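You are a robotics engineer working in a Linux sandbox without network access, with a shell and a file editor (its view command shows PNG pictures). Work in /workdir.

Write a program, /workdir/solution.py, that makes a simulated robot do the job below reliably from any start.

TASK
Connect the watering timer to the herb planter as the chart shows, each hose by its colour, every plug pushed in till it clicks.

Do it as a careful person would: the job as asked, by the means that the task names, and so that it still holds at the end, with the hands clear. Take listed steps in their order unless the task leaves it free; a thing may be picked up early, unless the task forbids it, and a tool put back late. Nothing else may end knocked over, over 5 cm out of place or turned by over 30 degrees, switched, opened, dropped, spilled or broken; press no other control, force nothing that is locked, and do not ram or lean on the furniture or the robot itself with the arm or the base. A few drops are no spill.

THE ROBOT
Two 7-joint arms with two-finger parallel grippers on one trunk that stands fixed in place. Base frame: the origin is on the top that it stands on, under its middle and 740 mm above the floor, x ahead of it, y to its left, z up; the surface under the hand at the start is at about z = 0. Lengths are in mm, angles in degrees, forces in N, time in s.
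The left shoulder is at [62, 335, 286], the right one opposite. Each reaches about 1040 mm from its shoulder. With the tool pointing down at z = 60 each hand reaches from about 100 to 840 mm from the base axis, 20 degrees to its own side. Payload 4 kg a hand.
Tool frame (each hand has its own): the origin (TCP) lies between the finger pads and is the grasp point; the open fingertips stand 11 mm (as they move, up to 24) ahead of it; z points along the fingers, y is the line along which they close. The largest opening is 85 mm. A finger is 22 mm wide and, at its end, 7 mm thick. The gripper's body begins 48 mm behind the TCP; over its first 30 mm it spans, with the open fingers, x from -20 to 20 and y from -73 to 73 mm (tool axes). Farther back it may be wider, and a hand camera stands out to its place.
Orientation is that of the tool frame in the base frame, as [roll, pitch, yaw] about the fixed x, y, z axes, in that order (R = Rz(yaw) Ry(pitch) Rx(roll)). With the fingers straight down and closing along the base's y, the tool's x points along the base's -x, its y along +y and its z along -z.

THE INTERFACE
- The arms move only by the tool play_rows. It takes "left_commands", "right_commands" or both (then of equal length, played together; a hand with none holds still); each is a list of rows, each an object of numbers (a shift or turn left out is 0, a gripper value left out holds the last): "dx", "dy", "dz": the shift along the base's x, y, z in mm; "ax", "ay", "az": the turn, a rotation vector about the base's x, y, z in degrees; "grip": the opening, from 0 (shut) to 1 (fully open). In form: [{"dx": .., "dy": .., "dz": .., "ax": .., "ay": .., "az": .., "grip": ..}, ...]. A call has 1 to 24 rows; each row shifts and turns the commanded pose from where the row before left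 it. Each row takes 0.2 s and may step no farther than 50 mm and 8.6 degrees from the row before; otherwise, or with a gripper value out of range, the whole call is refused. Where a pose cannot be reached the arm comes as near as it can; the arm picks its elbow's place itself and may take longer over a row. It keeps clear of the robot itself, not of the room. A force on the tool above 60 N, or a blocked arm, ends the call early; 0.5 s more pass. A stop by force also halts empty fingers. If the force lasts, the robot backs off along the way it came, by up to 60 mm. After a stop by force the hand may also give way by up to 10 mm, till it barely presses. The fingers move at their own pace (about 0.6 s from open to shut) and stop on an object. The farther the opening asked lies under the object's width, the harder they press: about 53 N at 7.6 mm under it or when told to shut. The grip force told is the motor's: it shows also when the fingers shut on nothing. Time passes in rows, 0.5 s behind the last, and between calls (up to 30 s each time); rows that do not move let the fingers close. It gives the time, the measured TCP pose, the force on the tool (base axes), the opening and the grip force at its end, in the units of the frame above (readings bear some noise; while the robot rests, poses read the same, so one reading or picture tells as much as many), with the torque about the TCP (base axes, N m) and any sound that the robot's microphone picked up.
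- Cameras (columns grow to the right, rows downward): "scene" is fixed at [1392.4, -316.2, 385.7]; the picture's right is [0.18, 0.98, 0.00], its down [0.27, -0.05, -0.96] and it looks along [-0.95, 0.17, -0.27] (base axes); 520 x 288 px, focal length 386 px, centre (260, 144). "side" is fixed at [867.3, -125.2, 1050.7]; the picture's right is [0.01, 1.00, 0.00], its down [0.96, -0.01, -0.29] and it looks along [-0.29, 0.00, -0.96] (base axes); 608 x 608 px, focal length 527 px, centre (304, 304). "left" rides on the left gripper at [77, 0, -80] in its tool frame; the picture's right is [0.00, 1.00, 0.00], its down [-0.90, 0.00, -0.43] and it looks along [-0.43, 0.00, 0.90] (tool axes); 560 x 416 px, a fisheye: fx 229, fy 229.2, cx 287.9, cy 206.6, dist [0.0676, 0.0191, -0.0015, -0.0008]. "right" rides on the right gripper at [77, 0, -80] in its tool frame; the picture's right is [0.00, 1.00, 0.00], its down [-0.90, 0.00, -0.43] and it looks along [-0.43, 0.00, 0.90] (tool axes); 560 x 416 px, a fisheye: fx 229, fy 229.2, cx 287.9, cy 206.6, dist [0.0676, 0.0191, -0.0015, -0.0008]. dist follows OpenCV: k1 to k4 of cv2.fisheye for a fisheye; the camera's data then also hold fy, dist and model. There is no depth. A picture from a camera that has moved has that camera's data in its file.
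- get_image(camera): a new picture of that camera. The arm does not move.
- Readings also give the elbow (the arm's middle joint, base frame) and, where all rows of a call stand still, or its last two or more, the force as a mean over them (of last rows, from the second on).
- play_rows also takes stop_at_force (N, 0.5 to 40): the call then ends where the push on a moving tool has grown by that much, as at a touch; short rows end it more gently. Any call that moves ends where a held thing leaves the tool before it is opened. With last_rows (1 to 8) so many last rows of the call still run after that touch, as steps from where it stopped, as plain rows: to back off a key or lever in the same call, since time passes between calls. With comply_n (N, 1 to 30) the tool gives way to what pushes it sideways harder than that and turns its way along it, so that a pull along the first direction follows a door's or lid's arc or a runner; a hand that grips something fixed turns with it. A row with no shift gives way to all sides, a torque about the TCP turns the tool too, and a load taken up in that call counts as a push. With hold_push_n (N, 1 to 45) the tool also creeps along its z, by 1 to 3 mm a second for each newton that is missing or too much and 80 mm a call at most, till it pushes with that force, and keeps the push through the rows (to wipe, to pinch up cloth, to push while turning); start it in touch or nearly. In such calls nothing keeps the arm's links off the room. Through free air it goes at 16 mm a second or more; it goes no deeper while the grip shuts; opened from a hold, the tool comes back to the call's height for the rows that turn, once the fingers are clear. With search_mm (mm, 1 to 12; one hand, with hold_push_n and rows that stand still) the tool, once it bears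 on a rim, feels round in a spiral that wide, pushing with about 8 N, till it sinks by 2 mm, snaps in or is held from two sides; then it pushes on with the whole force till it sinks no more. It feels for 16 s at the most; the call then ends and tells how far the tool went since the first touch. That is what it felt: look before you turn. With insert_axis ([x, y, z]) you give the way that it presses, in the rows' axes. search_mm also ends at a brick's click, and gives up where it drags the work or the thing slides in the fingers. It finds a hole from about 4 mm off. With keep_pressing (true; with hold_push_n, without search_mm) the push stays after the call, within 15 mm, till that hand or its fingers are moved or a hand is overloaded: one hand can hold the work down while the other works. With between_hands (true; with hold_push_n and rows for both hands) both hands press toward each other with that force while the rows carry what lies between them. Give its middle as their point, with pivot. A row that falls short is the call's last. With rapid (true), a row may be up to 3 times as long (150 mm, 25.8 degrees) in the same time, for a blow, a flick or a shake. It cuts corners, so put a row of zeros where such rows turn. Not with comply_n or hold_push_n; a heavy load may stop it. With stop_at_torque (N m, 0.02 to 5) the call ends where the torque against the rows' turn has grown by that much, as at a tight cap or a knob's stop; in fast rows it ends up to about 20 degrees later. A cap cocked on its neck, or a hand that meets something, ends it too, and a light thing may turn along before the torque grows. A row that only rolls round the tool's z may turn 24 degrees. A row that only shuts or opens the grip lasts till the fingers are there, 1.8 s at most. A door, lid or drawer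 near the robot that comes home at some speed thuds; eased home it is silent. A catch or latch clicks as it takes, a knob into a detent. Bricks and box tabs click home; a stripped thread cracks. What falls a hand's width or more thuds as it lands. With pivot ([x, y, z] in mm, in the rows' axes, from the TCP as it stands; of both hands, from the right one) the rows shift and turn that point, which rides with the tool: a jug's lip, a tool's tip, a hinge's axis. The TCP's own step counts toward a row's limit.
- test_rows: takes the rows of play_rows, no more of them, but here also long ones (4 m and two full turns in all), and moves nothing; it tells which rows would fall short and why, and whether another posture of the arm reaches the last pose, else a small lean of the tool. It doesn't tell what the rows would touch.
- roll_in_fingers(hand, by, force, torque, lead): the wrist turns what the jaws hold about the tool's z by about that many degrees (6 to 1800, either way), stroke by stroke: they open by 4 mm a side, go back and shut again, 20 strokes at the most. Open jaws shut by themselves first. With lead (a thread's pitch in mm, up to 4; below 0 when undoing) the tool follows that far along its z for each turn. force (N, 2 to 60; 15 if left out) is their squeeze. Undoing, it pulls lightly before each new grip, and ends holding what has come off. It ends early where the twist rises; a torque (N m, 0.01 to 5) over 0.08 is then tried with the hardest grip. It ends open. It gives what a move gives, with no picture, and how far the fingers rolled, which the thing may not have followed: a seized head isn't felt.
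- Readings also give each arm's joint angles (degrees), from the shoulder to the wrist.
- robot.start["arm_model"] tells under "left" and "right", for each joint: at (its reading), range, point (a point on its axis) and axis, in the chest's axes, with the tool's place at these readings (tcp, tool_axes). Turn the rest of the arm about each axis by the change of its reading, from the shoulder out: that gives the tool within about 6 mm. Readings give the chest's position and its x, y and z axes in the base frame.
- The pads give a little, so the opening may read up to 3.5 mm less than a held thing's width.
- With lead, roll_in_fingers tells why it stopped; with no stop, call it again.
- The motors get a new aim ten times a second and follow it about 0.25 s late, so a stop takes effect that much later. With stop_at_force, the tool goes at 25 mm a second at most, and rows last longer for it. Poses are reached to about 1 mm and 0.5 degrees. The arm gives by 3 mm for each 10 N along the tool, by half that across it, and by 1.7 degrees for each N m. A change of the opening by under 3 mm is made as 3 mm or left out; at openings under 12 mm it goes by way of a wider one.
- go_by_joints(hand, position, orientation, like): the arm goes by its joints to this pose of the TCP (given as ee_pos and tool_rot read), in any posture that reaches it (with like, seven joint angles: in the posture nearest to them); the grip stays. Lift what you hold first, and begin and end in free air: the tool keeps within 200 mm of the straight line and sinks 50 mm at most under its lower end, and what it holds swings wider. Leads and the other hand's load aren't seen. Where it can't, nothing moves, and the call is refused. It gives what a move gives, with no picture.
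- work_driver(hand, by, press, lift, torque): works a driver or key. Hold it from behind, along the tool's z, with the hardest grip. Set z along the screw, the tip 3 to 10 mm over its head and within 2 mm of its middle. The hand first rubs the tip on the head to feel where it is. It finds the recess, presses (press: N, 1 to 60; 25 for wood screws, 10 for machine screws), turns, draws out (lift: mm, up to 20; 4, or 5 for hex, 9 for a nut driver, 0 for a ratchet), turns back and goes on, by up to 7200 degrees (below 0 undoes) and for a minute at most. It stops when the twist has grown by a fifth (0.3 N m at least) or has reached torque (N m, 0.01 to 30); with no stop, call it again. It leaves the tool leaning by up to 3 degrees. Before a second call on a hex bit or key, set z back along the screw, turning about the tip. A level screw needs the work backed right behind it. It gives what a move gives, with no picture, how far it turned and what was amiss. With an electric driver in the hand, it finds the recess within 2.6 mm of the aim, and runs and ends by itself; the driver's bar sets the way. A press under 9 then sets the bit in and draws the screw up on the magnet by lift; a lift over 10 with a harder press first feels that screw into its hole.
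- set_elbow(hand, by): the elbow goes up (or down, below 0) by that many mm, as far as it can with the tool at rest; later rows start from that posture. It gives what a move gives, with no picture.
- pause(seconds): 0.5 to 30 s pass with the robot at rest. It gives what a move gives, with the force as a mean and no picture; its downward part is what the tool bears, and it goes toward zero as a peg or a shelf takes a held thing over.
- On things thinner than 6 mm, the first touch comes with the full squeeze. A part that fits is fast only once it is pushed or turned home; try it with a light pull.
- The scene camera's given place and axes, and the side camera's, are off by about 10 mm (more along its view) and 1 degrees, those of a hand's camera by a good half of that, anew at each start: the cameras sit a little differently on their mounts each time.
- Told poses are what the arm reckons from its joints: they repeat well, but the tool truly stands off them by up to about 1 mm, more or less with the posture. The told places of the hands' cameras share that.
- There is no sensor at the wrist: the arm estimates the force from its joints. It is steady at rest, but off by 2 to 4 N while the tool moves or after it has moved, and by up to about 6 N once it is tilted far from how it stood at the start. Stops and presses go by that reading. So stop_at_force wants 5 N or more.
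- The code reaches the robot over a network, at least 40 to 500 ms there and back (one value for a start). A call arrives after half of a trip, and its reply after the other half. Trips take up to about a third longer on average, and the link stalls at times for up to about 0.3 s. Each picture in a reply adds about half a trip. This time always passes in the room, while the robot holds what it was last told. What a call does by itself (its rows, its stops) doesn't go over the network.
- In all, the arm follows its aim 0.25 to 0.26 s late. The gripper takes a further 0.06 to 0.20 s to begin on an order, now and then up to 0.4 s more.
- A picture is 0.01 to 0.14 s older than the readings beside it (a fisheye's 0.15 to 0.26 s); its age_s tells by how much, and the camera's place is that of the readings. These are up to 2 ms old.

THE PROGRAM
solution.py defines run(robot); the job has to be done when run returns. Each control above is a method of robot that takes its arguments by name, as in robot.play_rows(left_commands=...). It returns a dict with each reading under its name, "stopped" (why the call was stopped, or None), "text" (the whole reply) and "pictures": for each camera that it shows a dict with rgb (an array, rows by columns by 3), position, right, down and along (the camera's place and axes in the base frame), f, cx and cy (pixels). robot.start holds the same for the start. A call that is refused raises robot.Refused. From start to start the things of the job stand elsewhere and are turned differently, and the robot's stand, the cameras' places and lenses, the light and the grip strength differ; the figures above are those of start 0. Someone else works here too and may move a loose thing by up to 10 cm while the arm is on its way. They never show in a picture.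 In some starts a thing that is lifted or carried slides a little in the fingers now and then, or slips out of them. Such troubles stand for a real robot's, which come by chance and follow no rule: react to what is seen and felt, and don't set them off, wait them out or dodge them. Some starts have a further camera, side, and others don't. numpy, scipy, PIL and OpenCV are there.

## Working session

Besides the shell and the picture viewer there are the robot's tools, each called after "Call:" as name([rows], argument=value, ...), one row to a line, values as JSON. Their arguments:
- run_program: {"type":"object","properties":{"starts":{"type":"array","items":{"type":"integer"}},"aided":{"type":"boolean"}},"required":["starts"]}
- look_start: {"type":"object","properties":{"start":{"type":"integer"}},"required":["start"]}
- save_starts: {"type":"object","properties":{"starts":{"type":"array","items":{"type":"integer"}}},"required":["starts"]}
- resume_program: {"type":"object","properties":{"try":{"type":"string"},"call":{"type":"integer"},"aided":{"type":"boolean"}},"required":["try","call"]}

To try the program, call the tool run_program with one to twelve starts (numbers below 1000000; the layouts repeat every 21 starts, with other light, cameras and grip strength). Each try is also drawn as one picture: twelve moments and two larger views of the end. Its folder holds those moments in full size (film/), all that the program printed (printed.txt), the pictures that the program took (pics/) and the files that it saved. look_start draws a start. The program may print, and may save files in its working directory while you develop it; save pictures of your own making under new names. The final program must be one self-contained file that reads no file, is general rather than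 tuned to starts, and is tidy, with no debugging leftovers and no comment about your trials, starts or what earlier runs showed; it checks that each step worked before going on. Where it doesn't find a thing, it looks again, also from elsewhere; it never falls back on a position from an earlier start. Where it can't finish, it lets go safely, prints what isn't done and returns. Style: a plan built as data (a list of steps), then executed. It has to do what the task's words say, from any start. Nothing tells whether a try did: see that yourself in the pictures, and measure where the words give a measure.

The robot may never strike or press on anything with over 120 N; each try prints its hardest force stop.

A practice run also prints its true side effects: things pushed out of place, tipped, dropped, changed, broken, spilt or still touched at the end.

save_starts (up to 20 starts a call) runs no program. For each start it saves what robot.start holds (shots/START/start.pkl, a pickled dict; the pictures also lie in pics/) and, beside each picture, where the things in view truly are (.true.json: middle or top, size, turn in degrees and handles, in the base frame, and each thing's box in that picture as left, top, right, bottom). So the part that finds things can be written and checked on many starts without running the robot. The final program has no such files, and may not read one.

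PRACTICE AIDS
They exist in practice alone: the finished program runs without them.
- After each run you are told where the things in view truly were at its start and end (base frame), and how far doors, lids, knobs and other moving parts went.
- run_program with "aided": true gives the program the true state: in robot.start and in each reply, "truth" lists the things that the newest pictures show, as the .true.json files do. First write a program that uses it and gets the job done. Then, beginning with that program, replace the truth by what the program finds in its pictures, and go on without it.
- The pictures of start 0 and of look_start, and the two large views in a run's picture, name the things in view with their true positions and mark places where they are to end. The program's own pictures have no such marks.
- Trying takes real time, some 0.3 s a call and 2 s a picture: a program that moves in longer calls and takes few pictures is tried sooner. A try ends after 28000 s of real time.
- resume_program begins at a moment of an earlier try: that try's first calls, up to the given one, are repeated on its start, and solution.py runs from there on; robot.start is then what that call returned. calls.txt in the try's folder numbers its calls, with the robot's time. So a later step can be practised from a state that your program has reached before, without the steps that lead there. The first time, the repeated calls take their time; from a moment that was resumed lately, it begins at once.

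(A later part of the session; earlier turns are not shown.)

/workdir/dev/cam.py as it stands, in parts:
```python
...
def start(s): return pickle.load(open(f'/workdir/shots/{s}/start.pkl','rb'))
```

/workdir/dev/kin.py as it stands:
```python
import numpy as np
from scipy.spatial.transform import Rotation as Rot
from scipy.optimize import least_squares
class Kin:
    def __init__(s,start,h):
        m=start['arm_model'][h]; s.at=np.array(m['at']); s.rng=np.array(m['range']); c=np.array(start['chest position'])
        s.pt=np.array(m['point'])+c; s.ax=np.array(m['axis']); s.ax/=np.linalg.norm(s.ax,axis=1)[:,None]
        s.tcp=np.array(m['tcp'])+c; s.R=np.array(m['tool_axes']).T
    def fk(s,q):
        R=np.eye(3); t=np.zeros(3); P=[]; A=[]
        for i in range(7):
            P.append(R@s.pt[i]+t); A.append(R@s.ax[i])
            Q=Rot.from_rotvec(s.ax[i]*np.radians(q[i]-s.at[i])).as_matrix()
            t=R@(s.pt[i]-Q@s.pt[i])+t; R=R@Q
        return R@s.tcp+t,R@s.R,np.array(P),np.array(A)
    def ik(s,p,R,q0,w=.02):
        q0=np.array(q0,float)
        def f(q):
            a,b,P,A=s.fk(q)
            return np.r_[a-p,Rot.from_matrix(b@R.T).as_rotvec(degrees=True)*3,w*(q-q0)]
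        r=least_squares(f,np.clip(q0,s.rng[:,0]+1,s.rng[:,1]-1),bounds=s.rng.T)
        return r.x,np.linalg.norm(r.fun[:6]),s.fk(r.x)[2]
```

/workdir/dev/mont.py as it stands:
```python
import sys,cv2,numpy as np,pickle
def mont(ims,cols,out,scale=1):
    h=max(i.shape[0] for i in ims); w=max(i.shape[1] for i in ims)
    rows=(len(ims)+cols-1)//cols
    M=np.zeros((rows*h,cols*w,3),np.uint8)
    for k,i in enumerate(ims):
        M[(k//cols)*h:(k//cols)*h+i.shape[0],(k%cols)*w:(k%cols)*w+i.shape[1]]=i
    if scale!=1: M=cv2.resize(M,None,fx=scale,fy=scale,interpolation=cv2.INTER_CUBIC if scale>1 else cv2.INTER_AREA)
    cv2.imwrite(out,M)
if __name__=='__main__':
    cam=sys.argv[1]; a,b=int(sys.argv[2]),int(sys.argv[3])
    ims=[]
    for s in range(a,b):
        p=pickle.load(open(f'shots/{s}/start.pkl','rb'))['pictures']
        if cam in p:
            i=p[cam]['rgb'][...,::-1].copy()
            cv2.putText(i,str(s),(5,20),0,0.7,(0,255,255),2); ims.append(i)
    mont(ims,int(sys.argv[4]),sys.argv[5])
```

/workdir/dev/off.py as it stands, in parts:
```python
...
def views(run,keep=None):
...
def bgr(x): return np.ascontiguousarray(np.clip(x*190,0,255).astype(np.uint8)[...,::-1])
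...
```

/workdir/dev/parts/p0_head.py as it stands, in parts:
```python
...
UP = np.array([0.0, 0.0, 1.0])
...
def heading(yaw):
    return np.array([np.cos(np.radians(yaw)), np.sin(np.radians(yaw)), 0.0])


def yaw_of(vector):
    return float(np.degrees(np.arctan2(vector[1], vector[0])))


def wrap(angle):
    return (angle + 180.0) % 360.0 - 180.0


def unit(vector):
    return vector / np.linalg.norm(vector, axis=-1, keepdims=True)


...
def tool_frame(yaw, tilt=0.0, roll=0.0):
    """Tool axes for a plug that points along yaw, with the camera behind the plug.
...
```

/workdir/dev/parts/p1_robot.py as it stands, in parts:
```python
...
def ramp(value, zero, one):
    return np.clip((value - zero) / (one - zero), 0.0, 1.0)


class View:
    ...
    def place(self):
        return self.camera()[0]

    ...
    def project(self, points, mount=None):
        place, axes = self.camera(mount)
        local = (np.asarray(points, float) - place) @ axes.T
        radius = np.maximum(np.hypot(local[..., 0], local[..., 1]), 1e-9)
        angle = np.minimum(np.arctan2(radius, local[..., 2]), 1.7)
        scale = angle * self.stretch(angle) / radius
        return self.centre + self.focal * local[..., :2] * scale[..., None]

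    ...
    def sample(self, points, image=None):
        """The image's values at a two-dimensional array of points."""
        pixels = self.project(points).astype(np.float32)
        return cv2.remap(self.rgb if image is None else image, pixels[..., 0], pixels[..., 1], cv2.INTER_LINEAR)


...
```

View /workdir/dev/a.png

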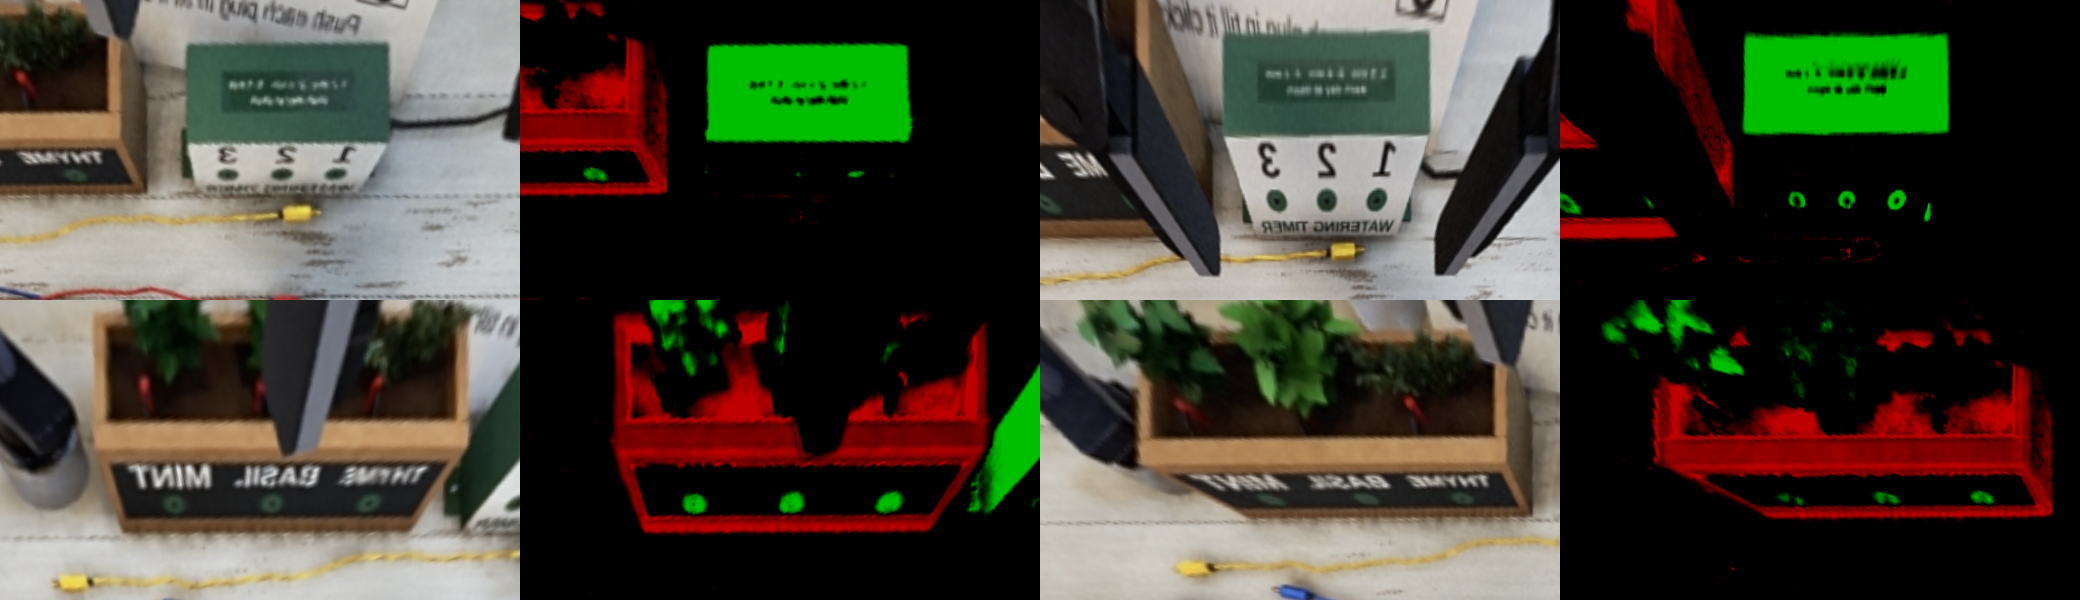

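```bash
cd /workdir/dev; cat > parts/p2_boxes.py <<'E'
# ---------------------------------------------------------------- the timer and the planter

SOCKET_HEIGHT = 45.0


@dataclass
class Box:
    """The timer or the planter: a row of three sockets on its front face, and its bulk."""
    name: str
    spacing: float
    size: tuple
    middle: np.ndarray = None
    outward: np.ndarray = None

    @property
    def across(self):
        """Along the face, to the right for someone who faces it."""
        return np.cross(UP, self.outward)

    def socket(self, index):
        return self.middle + self.across * self.spacing * (index - 1)

    def point(self, across, out, height):
        return (self.middle * [1, 1, 0] + np.multiply.outer(across, self.across)
                + np.multiply.outer(out, self.outward) + np.multiply.outer(height, UP))

    def local(self, points):
        """Across, out from the face, and height."""
        return (points - self.middle * [1, 1, 0]) @ np.array([self.across, self.outward, UP]).T

    def distance(self, points):
        length, depth, height = self.size
        beyond = np.abs(self.local(points) - [0, -depth / 2, 0]) - [length / 2, depth / 2, height]
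        return np.linalg.norm(np.maximum(beyond, 0), axis=-1) + np.minimum(beyond.max(axis=-1), 0)


def greenness(view):
    red, green, blue = np.moveaxis(view.rgb, -1, 0)
    return (green - 0.7 * red - 0.3 * blue) / (view.rgb.mean(axis=-1) + 0.12)


def face_grid(centre, across, half_width, half_height, pitch=1.0):
    """Points on an upright face, laid out like the pixels of a picture of it."""
    right, up = np.meshgrid(np.arange(-half_width, half_width + 0.01, pitch),
                            np.arange(half_height, -half_height - 0.01, -pitch))
    return centre + right[..., None] * across + up[..., None] * UP, right, up


def likeness(a, b):
    a, b = a - a.mean(), b - b.mean()
    return float((a * b).sum() / (np.sqrt((a * a).sum() * (b * b).sum()) + 1e-9))


def find_socket_row(view, spacing):
    """The best row of three green discs at this spacing, as (likeness, middle, outward)."""
    green = greenness(view)
    x, y = np.meshgrid(np.arange(-480, 481, 3.0), np.arange(-480, 481, 3.0))
    level = np.stack([x + view.place[0], y + view.place[1], np.full_like(x, SOCKET_HEIGHT)], -1)
    flat = view.sample(level, green)
    spots = cv2.GaussianBlur(flat, (0, 0), 2) - cv2.GaussianBlur(flat, (0, 0), 5)
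    peaks = (spots == cv2.dilate(spots, np.ones((7, 7)))) & (spots > 0.015)
    centres = level[peaks][np.argsort(-spots[peaks])[:150]]
    best = (0.0, None, None)
    for a, b in permutations(centres, 2):
        if abs(np.linalg.norm(b - a) / (2 * spacing) - 1) > 0.08:
            continue
        middle, outward = (a + b) / 2, np.cross(unit(b - a), UP)
        if unit(view.place - middle) @ outward < 0.15:
            continue
        points, right, up = face_grid(middle, (b - a) / (2 * spacing), spacing + 24, 22, 2.0)
        discs = np.hypot(np.minimum(np.abs(right), np.abs(np.abs(right) - spacing)), up)
        score = likeness(view.sample(points, green), ramp(discs, 15, 8))
        if score > best[0]:
            best = (score, middle, outward)
    return best


def find_disc(view, centre, across):
    """The pixel of the middle of the socket disc near centre, or None if it isn't seen whole."""
    patch = view.sample(face_grid(centre, across, 30, 30)[0], greenness(view))
    radius = np.hypot(*face_grid(centre, across, 15, 15)[1:])
    scores = cv2.matchTemplate(patch, ((radius < 11) & (radius > 3.5)).astype(np.float32), cv2.TM_CCOEFF_NORMED)
    _, score, _, (column, row) = cv2.minMaxLoc(scores)
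    if score < 0.6:
        return None
    centre = centre + (column - 15) * across + (15 - row) * UP
    angles = np.linspace(0, 2 * np.pi, 48, endpoint=False)
    spokes = np.outer(np.cos(angles), across) + np.outer(np.sin(angles), UP)
    radii = np.arange(6.5, 15.6, 0.25)
    terms = np.c_[np.cos(angles), np.sin(angles), np.ones(48), np.cos(2 * angles), np.sin(2 * angles)]
    for _ in range(3):
        colours = view.sample(centre + spokes[:, None] * radii[:, None])
        outside = colours[:, -5:].mean(axis=1)
        step = colours[:, :5].mean(axis=1) - outside
        usual = np.median(step, axis=0)
        contrast = step @ usual / (usual @ usual + 1e-9)
        clean = (contrast > 0.6) & (contrast < 1.5)
        if clean.mean() < 0.85:
            return None
        inside = (colours[clean] - outside[clean, None]) @ usual / (step[clean] @ usual)[:, None]
        edge = np.clip(inside, -0.2, 1.2).sum(axis=1) * 0.25
        fit = np.linalg.lstsq(terms[clean], edge, rcond=None)[0]
        centre = centre + fit[0] * across + fit[1] * UP
    return view.project(centre) if np.std(terms[clean] @ fit - edge) < 0.35 else None


def adjust(box, arm, views):
    """Fit the box's pose and the camera's seat together to the discs in these views."""
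    seen = [(view, index, find_disc(view, box.socket(index), box.across)) for view in views for index in range(3)]
    seen = [sight for sight in seen if sight[2] is not None]

    def misses(values):
        box.middle, box.outward = values[6:9].copy(), heading(values[9])
        pixels = [view.project(box.socket(index), values[:6]) - pixel for view, index, pixel in seen]
        return np.r_[np.ravel(pixels) / 0.25, values[:3] / 5.0, values[3:6] / 0.6, (values[8] - SOCKET_HEIGHT) / 2.0]

    if len(seen) < 3:
        return 0
    fit = least_squares(misses, np.r_[arm.mount, box.middle, yaw_of(box.outward)], loss="soft_l1", f_scale=2.0)
    arm.mount = fit.x[:6]
    return int((np.linalg.norm(misses(fit.x)[:-7].reshape(-1, 2), axis=1) < 4.0).sum())


E
cat > t6.py <<'E'
from off import *
import time
np.set_printoptions(precision=2)
for s in (1,2,3,4,7,8,9,12,17,18):
    V=views(f'010_start{s}')
    for nm,sp,vs,ix in (('timer',60,V[1:7],(1,2,6,0,7)),('planter',110,[V[0]]+V[7:],(0,7,11,1,2))):
        R=[find_socket_row(V[i],sp) for i in ix]
        print(s,nm,' '.join('%.2f (%d %d %d)'%(r[0],*r[1][:2],yaw_of(r[2])) if r[0] else '-' for r in R),end=' | ')
        r=max(R[1:3],key=lambda r:r[0]); b=Box(nm,sp,(200,100,100),r[1],r[2])
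        print(adjust(b,vs[0].arm,vs),adjust(b,vs[0].arm,vs),b.middle,round(yaw_of(b.outward),2),vs[0].arm.mount)
E
time python t6.py
```

```text
1 timer 0.95 (488 -364 45) 0.73 (488 -367 45) 0.93 (492 -364 46) 0.45 (273 -179 61) 0.50 (341 -56 43) | 14 14 [ 487.68 -374.41   43.8 ] 44.93 [ 2.17  1.33 -5.05 -0.66  0.23  0.04]
1 planter 0.81 (246 -129 45) 0.67 (236 -143 45) 0.78 (245 -132 47) 0.77 (244 -133 45) 0.44 (411 -128 39) | 14 14 [ 246.9  -134.16   45.2 ] 44.85 [-2.57 -5.73 -7.   -0.54  0.37  0.18]
2 timer 0.91 (477 -368 45) 0.84 (475 -373 46) 0.94 (481 -368 45) 0.45 (106 -33 68) 0.52 (269 -186 43) | 14 14 [ 486.8  -374.31   45.81] 45.01 [ 1.09 -2.26 -2.35 -0.38  1.06 -0.06]
2 planter 0.82 (236 -132 45) 0.69 (229 -146 44) 0.74 (243 -133 45) 0.74 (244 -134 45) 0.48 (333 -209 43) | 13 13 [ 246.61 -134.16   44.19] 44.71 [ 1.09 -5.72 -5.24  0.12  0.35 -0.1 ]
3 timer 0.51 (349 -90 45) 0.87 (560 -301 45) 0.91 (557 -301 45) 0.60 (276 -33 45) 0.79 (563 -322 45) | 15 15 [ 556.86 -304.03   44.6 ] 45.31 [-3.87  1.53  7.43 -0.42  0.99 -0.62]
3 planter 0.78 (315 -72 45) 0.70 (312 -77 45) 0.82 (319 -71 45) 0.46 (310 -67 45) 0.75 (305 -61 45) | 13 13 [317.84 -63.21  45.76] 44.77 [-6.45 -2.84 -2.7   0.25  0.07  0.29]
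4 timer 0.95 (485 -376 45) 0.70 (476 -385 45) 0.91 (482 -381 43) 0.64 (270 -178 43) 0.46 (273 -175 43) | 14 14 [ 488.34 -374.75   45.33] 44.74 [ 0.13 -0.73  5.24  0.16  0.02 -0.16]
4 planter 0.82 (230 -137 44) 0.63 (221 -140 50) 0.72 (230 -144 41) 0.78 (246 -133 45) 0.43 (396 -298 45) | 14 15 [ 248.01 -134.37   45.9 ] 44.99 [ 7.2  -7.24  4.05  0.41  0.14 -0.43]
7 timer 0.51 (349 -96 45) 0.89 (556 -303 45) 0.96 (557 -302 46) 0.60 (348 -100 43) 0.77 (563 -326 44) | 16 16 [ 557.92 -303.49   45.35] 45.18 [-0.75 -0.87  7.47 -0.45  0.41  0.15]
7 planter 0.79 (309 -61 44) 0.62 (312 -64 41) 0.81 (306 -62 44) 0.59 (311 -64 45) 0.78 (307 -62 45) | 12 13 [318.14 -63.15  45.55] 44.67 [ 7.01 -1.96  9.94  0.23  0.25 -0.13]
8 timer 0.94 (490 -376 45) 0.91 (485 -382 45) 0.95 (485 -383 44) 0.45 (276 -178 60) 0.52 (282 -176 45) | 14 14 [ 486.92 -373.32   45.11] 44.8 [-3.44  1.03  9.58  0.17 -0.28  0.37]
8 planter 0.81 (249 -128 45) 0.70 (242 -135 45) 0.79 (248 -128 45) 0.77 (243 -131 45) 0.45 (411 -293 40) | 14 15 [ 247.58 -134.76   45.24] 44.89 [-3.69  3.29  4.71 -0.21  0.88 -0.42]
9 timer 0.94 (494 -369 45) 0.75 (491 -373 45) 0.95 (495 -370 46) 0.34 (299 -142 77) 0.51 (439 -341 42) | 14 14 [ 487.81 -374.61   45.23] 44.98 [-1.44  3.62 -3.59 -0.36 -0.16 -0.06]
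9 planter 0.80 (236 -128 45) 0.66 (226 -141 44) 0.77 (232 -135 44) 0.77 (244 -134 45) 0.43 (410 -296 40) | 16 16 [ 247.11 -134.32   45.92] 44.89 [ 6.6   0.62  0.09  0.54  0.33 -0.08]
12 timer 0.93 (484 -371 43) 0.86 (483 -374 45) 0.94 (486 -367 45) 0.40 (386 -193 91) 0.50 (213 -82 55) | 14 14 [ 486.79 -373.96   43.67] 44.92 [-1.42 -1.57 -6.3  -0.17  0.53 -0.55]
12 planter 0.81 (251 -119 46) 0.70 (244 -127 45) 0.84 (251 -121 45) 0.75 (246 -135 45) 0.45 (414 -291 42) | 14 14 [ 248.15 -134.39   44.78] 45.26 [ 3.45  1.7  -6.34 -0.55  0.44  0.19]
17 timer 0.85 (528 -333 46) 0.83 (527 -335 45) 0.94 (530 -332 43) 0.62 (238 -64 45) 0.90 (526 -349 49) | 16 16 [ 523.16 -339.15   44.69] 45.09 [ 0.46  5.64 -7.82 -0.04 -0.19  0.03]
17 planter 0.79 (279 -103 45) 0.61 (283 -106 40) 0.80 (279 -106 44) 0.69 (279 -100 45) 0.52 (366 -177 43) | 16 16 [282.91 -98.75  45.12] 44.82 [-0.19 -2.02  6.61  0.25  0.04  0.33]
18 timer 0.94 (480 -378 43) 0.40 (679 -336 102) 0.96 (477 -381 44) 0.43 (251 -132 43) 0.48 (292 -173 34) | 14 14 [ 488.87 -375.86   45.81] 44.5 [ 2.54 -3.31  5.89  0.17  0.3   0.11]
18 planter 0.76 (249 -132 45) 0.69 (246 -142 45) 0.79 (256 -132 45) 0.79 (247 -135 44) 0.48 (417 -293 42) | 15 16 [ 247.49 -133.72   43.61] 44.99 [ -5.41   0.68 -11.28   0.27   0.02  -0.19]
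real	0m19.606s
user	0m19.356s
sys	0m0.201s
```

```bash
cd /workdir/dev; cat > t7.py <<'E'
from off import *
from kin import Kin
import cam
np.set_printoptions(precision=0)
st=cam.start(0)
for h,like,Ps in (('right',[10,30,0,70,0,80,50],([530,-340,25],[600,-270,60],[640,-515,25],[760,-400,25],[800,-300,25],[780,-120,25])),('left',[20,10,0,100,0,70,-60],([80,120,25],[130,30,25],[200,-20,60],[400,-100,60],[370,105,25],[300,210,25]))):
    K=Kin(st,h)
    for P in Ps:
        o=[]
        for yaw in ((-135,-45,0) if h=='right' else (-135,-225,-270)):
          for tilt in (5,25):
            q,e,J=K.ik(np.array(P),tool_frame(yaw,tilt),like[:6]+[like[6]+(yaw+135)*(1 if h=='right' else -1)*0])
            o.append(f'{yaw}/{tilt}: q4 {q[3]:.0f} q6 {q[5]:.0f} q7 {q[6]:.0f}'+(f' e{e:.0f}' if e>1 else ''))
        print(h,P,' | '.join(o))
ims=[]
for s in (4,17):
  V=views(f'010_start{s}')
  for nm,sp,vs,i in (('timer',60,V[1:7],2),('planter',110,[V[0]]+V[7:],7)):
    r=find_socket_row(V[i if nm=='planter' else 6],sp); b=Box(nm,sp,(200,100,100),r[1],r[2]); adjust(b,vs[0].arm,vs); adjust(b,vs[0].arm,vs)
    im=bgr(V[i].sample(face_grid(b.point(0,0,50),b.across,200,75,.5)[0]))
    a,o=np.meshgrid(np.arange(-200,200.1,.5),np.arange(-150,0.1,.5))
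    im2=bgr(vs[0].sample(b.point(a,o,100+0*a)))
    for k in range(0,801,100): im[:8,k]=im2[:8,k]=(0,0,255); im[-8:,k]=im2[-8:,k]=(0,0,255)
    for k in range(50,301,100): im[k,:10]=(0,0,255); im2[k-50,:10]=(0,0,255); im[k,-10:]=(0,0,255)
    ims+=[im,im2]
  break
mont(ims,2,'a.png')
E
python t7.py
```

```text
right [530, -340, 25] -135/5: q4 98 q6 41 q7 45 | -135/25: q4 80 q6 65 q7 35 | -45/5: q4 105 q6 33 q7 106 | -45/25: q4 119 q6 10 q7 74 | 0/5: q4 106 q6 35 q7 143 | 0/25: q4 126 q6 30 q7 74
right [600, -270, 60] -135/5: q4 79 q6 56 q7 39 | -135/25: q4 56 q6 84 q7 32 | -45/5: q4 88 q6 47 q7 108 | -45/25: q4 101 q6 33 q7 78 | 0/5: q4 90 q6 46 q7 146 | 0/25: q4 112 q6 10 q7 109
right [640, -515, 25] -135/5: q4 65 q6 59 q7 61 | -135/25: q4 46 q6 80 q7 52 | -45/5: q4 74 q6 49 q7 135 | -45/25: q4 96 q6 20 q7 102 | 0/5: q4 75 q6 51 q7 175 | 0/25: q4 98 q6 18 q7 153
right [760, -400, 25] -135/5: q4 22 q6 85 q7 50 | -135/25: q4 2 q6 102 q7 47 e29 | -45/5: q4 43 q6 66 q7 133 | -45/25: q4 69 q6 39 q7 108 | 0/5: q4 45 q6 65 q7 175 | 0/25: q4 78 q6 28 q7 153
right [800, -300, 25] -135/5: q4 2 q6 93 q7 42 e13 | -135/25: q4 2 q6 98 q7 40 e53 | -45/5: q4 20 q6 79 q7 130 | -45/25: q4 53 q6 50 q7 108 | 0/5: q4 27 q6 74 q7 174 | 0/25: q4 68 q6 32 q7 149
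right [780, -120, 25] -135/5: q4 2 q6 93 q7 29 e20 | -135/25: q4 2 q6 98 q7 27 e66 | -45/5: q4 2 q6 90 q7 117 e2 | -45/25: q4 38 q6 64 q7 100 | 0/5: q4 18 q6 78 q7 162 | 0/25: q4 64 q6 36 q7 134
left [80, 120, 25] -135/5: q4 145 q6 11 q7 -175 e19 | -135/25: q4 145 q6 25 q7 -175 e35 | -225/5: q4 145 q6 17 q7 -101 | -225/25: q4 130 q6 34 q7 -40 | -270/5: q4 145 q6 13 q7 -41 | -270/25: q4 126 q6 45 q7 -30
left [130, 30, 25] -135/5: q4 135 q6 11 q7 -94 | -135/25: q4 141 q6 29 q7 -4 | -225/5: q4 128 q6 23 q7 -51 | -225/25: q4 110 q6 49 q7 -35 | -270/5: q4 127 q6 29 q7 -27 | -270/25: q4 108 q6 57 q7 -18
left [200, -20, 60] -135/5: q4 121 q6 27 q7 -99 | -135/25: q4 125 q6 22 q7 -66 | -225/5: q4 113 q6 38 q7 -40 | -225/25: q4 94 q6 64 q7 -28 | -270/5: q4 113 q6 42 q7 -10 | -270/25: q4 94 q6 69 q7 -6
left [400, -100, 60] -135/5: q4 84 q6 49 q7 -89 | -135/25: q4 84 q6 51 q7 -70 | -225/5: q4 76 q6 60 q7 -17 | -225/25: q4 45 q6 94 q7 -10 | -270/5: q4 77 q6 60 q7 18 | -270/25: q4 53 q6 88 q7 21
left [370, 105, 25] -135/5: q4 118 q6 26 q7 -69 | -135/25: q4 111 q6 38 q7 -47 | -225/5: q4 113 q6 35 q7 -16 | -225/25: q4 92 q6 64 q7 -9 | -270/5: q4 115 q6 37 q7 13 | -270/25: q4 101 q6 60 q7 10
left [300, 210, 25] -135/5: q4 138 q6 12 q7 -61 | -135/25: q4 128 q6 29 q7 -37 | -225/5: q4 134 q6 21 q7 -19 | -225/25: q4 116 q6 49 q7 -11 | -270/5: q4 137 q6 23 q7 4 | -270/25: q4 125 q6 46 q7 -1
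```

View /workdir/dev/a.png

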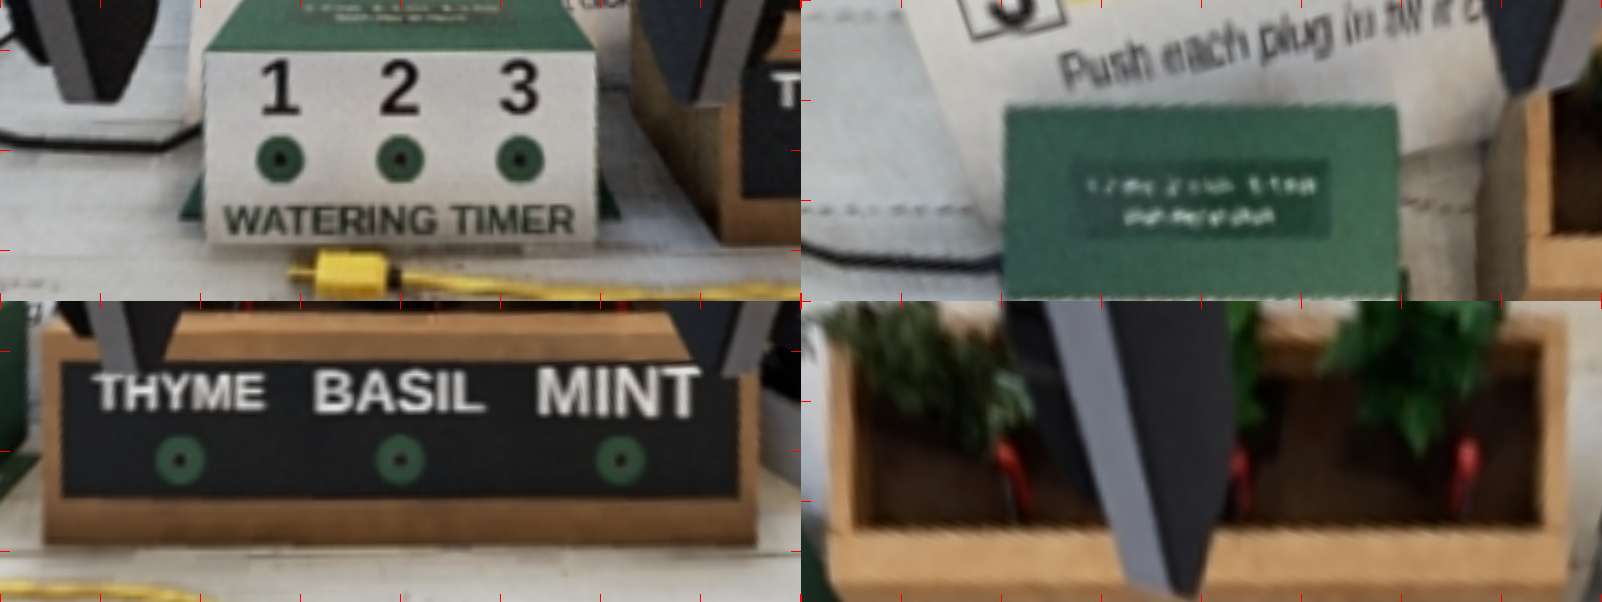

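```bash
cd /workdir/dev; cat > parts/p4_plugs.py <<'E'
# ---------------------------------------------------------------- plugs

COLOURS = ("red", "blue", "yellow")
PLUG_RADIUS = 8.0
PIN_TIP = 30.0
# The round parts of a plug as rings: (place along the axis from the body's middle, radius).
BODY_RINGS = ((-15.0, 6.3), (-11.0, 8.3), (15.0, 8.3))
PIN_RINGS = ((15.0, 3.0), (28.5, 3.0), (PIN_TIP, 2.3))


@dataclass
class Plug:
    """The middle of a plug's body, and where its pin points; pitch is upward."""
    colour: str
    centre: np.ndarray
    yaw: float
    pitch: float = 0.0
    misfit: float = 0.0

    @property
    def axis(self):
        return heading(self.yaw) * np.cos(np.radians(self.pitch)) + UP * np.sin(np.radians(self.pitch))

    @property
    def tip(self):
        return self.centre + PIN_TIP * self.axis

    def rings(self, rings):
        side, angles = heading(self.yaw + 90), np.linspace(0, 2 * np.pi, 16, endpoint=False)
        circle = np.outer(np.cos(angles), side) + np.outer(np.sin(angles), np.cross(self.axis, side))
        return np.vstack([self.centre + along * self.axis + radius * circle for along, radius in rings])

    def distance(self, points):
        """How far the points are from the axis between the sleeve and the pin's tip."""
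        along = np.clip((points - self.centre) @ self.axis, -23.0, PIN_TIP)
        return np.linalg.norm(points - self.centre - along[..., None] * self.axis, axis=-1)


def hidden(view, point, boxes):
    line = np.linspace(point, view.place, 60)
    return any(box.distance(line).min() < 0 for box in boxes)


def spot_plugs(view, colour, boxes):
    """Plugs of this colour as if they lay on the table, the clearest first."""
    pitch = 1.5
    x, y = np.meshgrid(np.arange(-390, 391, pitch), np.arange(-390, 391, pitch))
    level = np.stack([x + view.place[0], y + view.place[1], np.full_like(x, PLUG_RADIUS)], -1)
    tint, brass, dark = view.tint(colour), view.tint("yellow"), ramp(view.hsv[..., 2], 0.55, 0.25)
    thick = cv2.GaussianBlur(view.sample(level, tint), (0, 0), 5.5 / pitch)
    peaks = (thick == cv2.dilate(thick, np.ones((17, 17)))) & (thick > 0.55)
    yaws = np.arange(0.0, 360.0, 6.0)
    ahead = np.array([heading(yaw) for yaw in yaws])[:, None]
    side = np.cross(UP, ahead)

    def mean(image, centre, alongs, offsets):
        along, offset = np.array(list(product(alongs, offsets))).T
        return view.sample(centre + along[:, None] * ahead + offset[:, None] * side, image).mean(axis=1)

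    found = []
    for centre in level[peaks][np.argsort(-thick[peaks])[:25]]:
        if hidden(view, centre, boxes):
            continue
        body = mean(tint, centre, (-11, -5, 0, 5, 11), (-5, 0, 5))
        around = np.maximum(mean(tint, centre, (-10, 0, 10), (-15, 15)), mean(tint, centre, (-24, 24), (-7, 7)))
        ends = mean(dark, centre, (-18, -20, -22), (-1, 1)) + mean(brass, centre, (20, 23, 26), (0,))
        scores = body - around + 0.2 * ends
        best = int(np.argmax(scores))
        if scores[best] > 0.65:
            found.append(Plug(colour, centre, yaws[best], misfit=1.0 - scores[best]))
    return sorted(found, key=lambda plug: plug.misfit)


def cover(pixels, outline, spread, blur):
    """How much of each pixel lies inside the convex outline of the points."""
    corners = outline[cv2.convexHull(outline.astype(np.float32), returnPoints=False).ravel()]
    edges = np.roll(corners, -1, axis=0) - corners
    normals = np.c_[edges[:, 1], -edges[:, 0]] / (np.linalg.norm(edges, axis=1, keepdims=True) + 1e-9)
    outside = (pixels @ normals.T - (corners * normals).sum(axis=1)).max(axis=1)
    return 0.5 - 0.5 * np.tanh((outside - spread) / blur)


class Silhouette:
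    """The tinted pixels round a plug in one view, to be compared with its model."""

    def __init__(self, view, plug, margin):
        outline = view.project(plug.rings(BODY_RINGS + PIN_RINGS))
        scale = view.focal[0] / np.linalg.norm(plug.centre - view.place)
        low = np.clip(outline.min(axis=0) - margin * scale, 0, np.array(view.rgb.shape[1::-1]) - 2).astype(int)
        high = np.clip(outline.max(axis=0) + margin * scale, low + 2, view.rgb.shape[1::-1]).astype(int)
        rows, columns = np.mgrid[low[1]:high[1], low[0]:high[0]].reshape(2, -1)
        tints = {colour: view.tint(colour)[rows, columns] for colour in COLOURS}
        self.view, self.pixels = view, np.c_[columns, rows].astype(float)
        self.body, self.brass = tints[plug.colour], tints["yellow"]
        self.free = 1 - np.max([tints[colour] for colour in ("red", "blue") if colour != plug.colour], axis=0)

    def misses(self, plug, spread, blur):
        body, pin = (cover(self.pixels, self.view.project(plug.rings(rings)), spread, blur)
                     for rings in (BODY_RINGS, PIN_RINGS))
        if plug.colour == "yellow":
            return (np.maximum(body, 0.8 * pin) - self.body) * self.free
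        return np.r_[(body - self.body) * self.free, 0.5 * (0.8 * pin * (1 - body) - self.brass) * self.free]

    def misfit(self, plug):
        """The share of the body's outline that is left empty, or is overrun by its tint."""
        outline = self.view.project(plug.rings(BODY_RINGS))
        inside = cover(self.pixels, outline, -1.0, 0.3)
        rim = cover(self.pixels, outline, 3.5, 0.3) - cover(self.pixels, outline, 1.5, 0.3)
        return (inside * (1 - self.body) * self.free).sum() / (inside.sum() + 1e-6) + \
            0.5 * (rim * self.body).sum() / (rim.sum() + 1e-6) + (inside.sum() < 20)


def fit_plug(views, guess, lying=1.0):
    """The plug's pose from its outlines; lying is how firmly it is taken to lie on the table."""
    def plug_at(values):
        return Plug(guess.colour, values[:3].copy(), wrap(values[3]), values[4])

    values = np.r_[guess.centre, guess.yaw, guess.pitch, 0.0]
    for margin, blur in ((12.0, 2.0), (4.0, 0.7)):
        shapes = [Silhouette(view, plug_at(values), margin) for view in views]

        def misses(trial):
            priors = [lying * (trial[2] - PLUG_RADIUS) / 6.0, lying * trial[4] / 12.0, 3.0 * trial[5]]
            return np.concatenate([shape.misses(plug_at(trial), trial[5], blur) for shape in shapes] + [priors])

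        values = least_squares(misses, values, x_scale=[1, 1, 1, 3, 3, 0.3], max_nfev=25, ftol=1e-4).x
    plug = plug_at(values)
    plug.misfit = max(shape.misfit(plug) for shape in shapes)
    return plug


E
cat > t8.py <<'E'
from off import *
import time
np.set_printoptions(precision=1)
def setup(V):
    B=[]
    for nm,sp,size,vs,i in (('timer',60,(196,100,100),V[1:7],6),('planter',110,(360,130,110),[V[0]]+V[7:],11)):
        r=find_socket_row(V[i],sp); b=Box(nm,sp,size,r[1],r[2]); adjust(b,vs[0].arm,vs); adjust(b,vs[0].arm,vs); B.append(b)
    return B
if __name__=='__main__':
 for s in (1,2,3,4,7,8,9,12,17,18):
    V=views(f'010_start{s}'); B=setup(V)
    T={(t['name'].split()[0],tuple(t['centre'])):t for v in V for t in v.meta['truth'] if t['name'].endswith('plug')}
    for vi,others in ((6,(2,3)),(11,(7,8))):
      o=[]
      for c in COLOURS:
        for p in spot_plugs(V[vi],c,B):
            t=min((t for k,t in T.items() if k[0]==c),key=lambda t:np.linalg.norm(t['centre']-p.centre))
            t0=time.time(); q=fit_plug([V[vi]]+[V[i] for i in others],p); dt=time.time()-t0
            e=q.centre+7.5*q.axis-t['centre']; ty=t['yaw']+(90 if B[0].local(np.array(t['centre']))[0]<170 else -90)
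            o.append(f"{c[0]} {1-p.misfit:.2f} d{np.linalg.norm(p.centre-V[vi].place):.0f} y{wrap(p.yaw-ty):.0f} e({e[0]:.1f} {e[1]:.1f} {e[2]:.1f}) y{wrap(q.yaw-ty):.0f} p{q.pitch:.0f} m{q.misfit:.2f}")
      print(s,' | '.join(o))
 print(dt)
E
time python t8.py
```

```text
1 r 1.29 d399 y-3 e(0.9 -1.7 -1.6) y-5 p-5 m0.07 | r 0.88 d523 y3 e(2.0 -0.7 -1.0) y-1 p2 m0.07 | b 1.38 d345 y1 e(-0.2 -0.6 -1.2) y-3 p-3 m0.03
1 r 1.34 d352 y3 e(0.5 1.0 0.9) y5 p-4 m0.01 | b 1.21 d371 y1 e(-0.9 0.2 0.1) y4 p-4 m0.05 | y 1.28 d376 y-1 e(1.1 -0.1 0.4) y7 p-4 m0.07
2 r 1.25 d398 y4 e(0.2 2.3 2.7) y-5 p-4 m0.03 | b 1.32 d341 y2 e(0.3 1.1 1.8) y-4 p-5 m0.02 | y 1.31 d370 y0 e(-0.0 0.3 0.3) y-3 p-4 m0.16 | y 0.98 d527 y-180 e(10.7 -14.8 -0.2) y170 p-17 m1.00 | y 0.78 d326 y6 e(-141.1 139.0 -3.5) y11 p-0 m0.40 | y 0.69 d602 y162 e(4.1 103.6 -0.4) y-169 p-14 m1.00
2 r 1.17 d436 y-2 e(-0.4 1.0 -0.8) y6 p-5 m0.04 | b 1.20 d371 y2 e(-0.8 -0.0 -0.7) y6 p-7 m0.08 | b 0.69 d528 y-4 e(0.2 -1.5 -1.2) y3 p4 m1.21 | y 1.34 d331 y0 e(-1.9 0.7 -1.4) y3 p-3 m0.06
3 r 1.29 d351 y1 e(0.1 2.0 -0.3) y-3 p-4 m0.03 | r 0.78 d516 y35 e(-2.1 -2.4 1.4) y0 p4 m0.09 | b 1.23 d378 y2 e(-0.4 -0.5 -1.1) y-1 p-3 m0.13 | b 1.12 d513 y7 e(-3.3 -1.8 0.7) y-1 p3 m1.00 | y 1.33 d308 y1 e(-1.2 -0.0 -1.7) y-3 p-6 m0.07
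3 r 1.29 d350 y-1 e(-0.4 1.0 2.3) y6 p-0 m0.01 | b 1.30 d324 y-5 e(-2.2 0.5 -0.5) y1 p-1 m0.01 | y 1.25 d391 y0 e(-0.8 -0.5 -0.7) y-0 p-2 m0.15 | y 1.09 d515 y-5 e(-1.1 1.4 0.4) y-2 p-3 m1.00 | y 0.74 d351 y-12 e(85.0 -68.9 -4.9) y-26 p6 m0.34
4 r 1.34 d337 y1 e(1.5 -0.1 0.8) y-1 p1 m0.01 | b 1.34 d355 y3 e(1.2 -2.1 0.8) y-4 p-4 m0.05 | y 0.98 d402 y-5 e(-0.0 -0.9 0.9) y-8 p-7 m0.11
4 r 1.12 d430 y0 e(0.0 -0.3 0.1) y1 p-2 m0.09 | r 0.98 d484 y-5 e(2.1 -1.5 -0.7) y2 p1 m0.15 | b 1.30 d380 y-3 e(-0.3 0.0 0.1) y5 p-5 m0.11 | y 1.26 d451 y1 e(0.7 0.1 0.6) y5 p-3 m0.09
7 r 1.24 d344 y1 e(1.2 -1.0 -2.3) y-2 p-3 m0.31 | r 0.91 d513 y2 e(10.6 -8.2 12.4) y18 p-26 m2.00 | b 1.34 d315 y-91 e(-0.2 -0.7 -2.1) y-93 p-0 m0.04 | b 0.94 d597 y163 e(7.8 -12.6 -0.2) y-168 p10 m1.00 | y 1.17 d308 y-178 e(-20.5 -1.9 29.2) y178 p-4 m1.00
7 r 1.35 d307 y-4 e(-1.0 1.7 -0.8) y2 p-3 m0.05 | r 1.01 d585 y1 e(-2.0 0.3 -0.8) y2 p4 m1.00 | b 1.22 d349 y13 e(10.6 -8.1 15.1) y17 p-24 m2.00 | b 0.96 d513 y-91 e(1.2 -1.9 -1.0) y-89 p8 m1.00 | y 1.30 d349 y1 e(0.9 0.4 -0.6) y1 p-2 m0.15 | y 1.05 d451 y-148 e(-34.6 7.3 23.7) y-134 p-14 m1.00
8 r 1.29 d356 y-2 e(-0.2 1.9 1.7) y-3 p-2 m0.05 | b 1.30 d391 y5 e(-1.1 3.5 1.9) y6 p3 m0.28 | y 1.30 d417 y-180 e(-7.5 13.4 0.3) y-176 p-2 m0.25 | y 0.86 d382 y12 e(-78.5 100.7 -2.4) y12 p-3 m0.33
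8 r 1.08 d403 y0 e(-0.7 -3.5 -3.6) y18 p-16 m0.57 | b 1.14 d406 y1 e(-0.0 -0.3 -0.3) y8 p-4 m0.03 | y 1.25 d359 y0 e(1.7 0.5 1.2) y8 p-5 m0.07
9 r 1.33 d327 y1 e(-1.0 -0.1 -1.0) y1 p1 m0.05 | b 1.28 d375 y5 e(0.4 -0.2 0.5) y-3 p-4 m0.05 | y 1.32 d434 y-178 e(-14.1 11.2 -0.2) y-168 p-6 m1.03 | y 0.95 d419 y170 e(-137.3 119.0 -4.9) y155 p10 m0.48 | y 0.83 d425 y176 e(-54.1 40.8 -1.8) y169 p3 m0.58 | y 0.73 d420 y-22 e(-152.8 139.7 -3.9) y-3 p9 m0.59 | y 0.72 d418 y-4 e(-96.2 79.7 -3.5) y11 p12 m0.57
9 r 1.06 d471 y1 e(0.9 -1.8 -1.8) y-9 p-6 m0.09 | b 1.18 d369 y5 e(-1.3 -0.2 0.8) y7 p-5 m0.01 | y 1.32 d399 y1 e(-1.5 -0.9 -0.6) y5 p-4 m0.07
12 r 1.11 d406 y2 e(-0.4 2.4 -1.0) y-5 p-3 m0.04 | b 1.34 d362 y-1 e(-2.0 1.3 -1.1) y3 p3 m0.02 | y 1.22 d377 y-2 e(-0.9 2.7 -0.1) y-8 p-8 m0.11 | y 0.70 d522 y-56 e(132.1 133.7 8.5) y-3 p10 m2.00 | y 0.69 d355 y-176 e(-172.4 128.1 -3.8) y170 p-2 m0.38
12 r 1.25 d408 y2 e(1.7 0.5 1.1) y5 p-3 m0.01 | b 1.19 d473 y-1 e(0.3 -0.0 -1.0) y-6 p-6 m0.07 | b 1.09 d488 y4 e(-0.0 -1.0 0.2) y9 p-6 m0.08 | y 1.25 d380 y4 e(-0.5 -0.8 -0.6) y6 p-3 m0.07
17 r 1.29 d339 y6 e(1.1 1.1 0.5) y-2 p-2 m0.01 | b 1.30 d401 y2 e(1.1 0.5 -0.6) y-4 p-5 m0.08 | y 1.23 d379 y0 e(-0.8 1.9 0.9) y9 p6 m0.09 | y 0.91 d443 y126 e(-200.3 179.5 -1.2) y115 p13 m0.55 | y 0.84 d392 y174 e(-92.2 54.0 -4.9) y177 p-3 m0.56 | y 0.83 d462 y-21 e(163.1 -207.1 -0.4) y-26 p2 m0.55 | y 0.82 d385 y0 e(-44.5 26.0 -1.0) y5 p5 m0.50 | y 0.81 d403 y-12 e(-109.2 66.3 -5.6) y-10 p4 m0.65
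17 r 1.24 d381 y0 e(0.0 0.5 -1.3) y1 p-2 m0.10 | r 0.86 d497 y30 e(0.5 -0.3 -0.8) y5 p7 m1.43 | b 1.24 d364 y2 e(0.5 0.8 0.9) y3 p-3 m0.02 | y 1.25 d393 y3 e(0.7 0.1 -0.4) y5 p-4 m0.08 | y 1.01 d402 y138 e(-202.0 174.5 -3.7) y145 p-6 m0.49 | y 0.72 d358 y159 e(163.1 -207.1 -0.1) y164 p-2 m0.51 | y 0.69 d493 y162 e(-70.4 37.0 -4.1) y-175 p-7 m0.56
18 r 1.28 d378 y3 e(3.3 0.5 3.0) y-7 p-4 m0.04 | b 1.23 d352 y1 e(2.6 -3.7 0.2) y-4 p-5 m0.15 | b 0.72 d539 y1 e(-0.8 1.6 -3.9) y-3 p5 m1.00 | y 1.22 d377 y0 e(2.1 -1.2 1.5) y-6 p-3 m0.09 | y 0.78 d366 y0 e(-41.0 41.6 2.2) y9 p-3 m0.33 | y 0.74 d369 y-180 e(-48.9 48.2 0.1) y176 p-10 m0.37
18 r 1.18 d456 y3 e(0.1 0.6 -1.0) y6 p-5 m0.01 | b 1.28 d347 y1 e(-0.4 0.7 -1.7) y2 p-2 m0.02 | y 1.33 d400 y0 e(0.4 1.2 -1.2) y7 p-6 m0.05
0.16278576850891113
real	0m45.875s
user	1m3.049s
sys	0m0.389s
```

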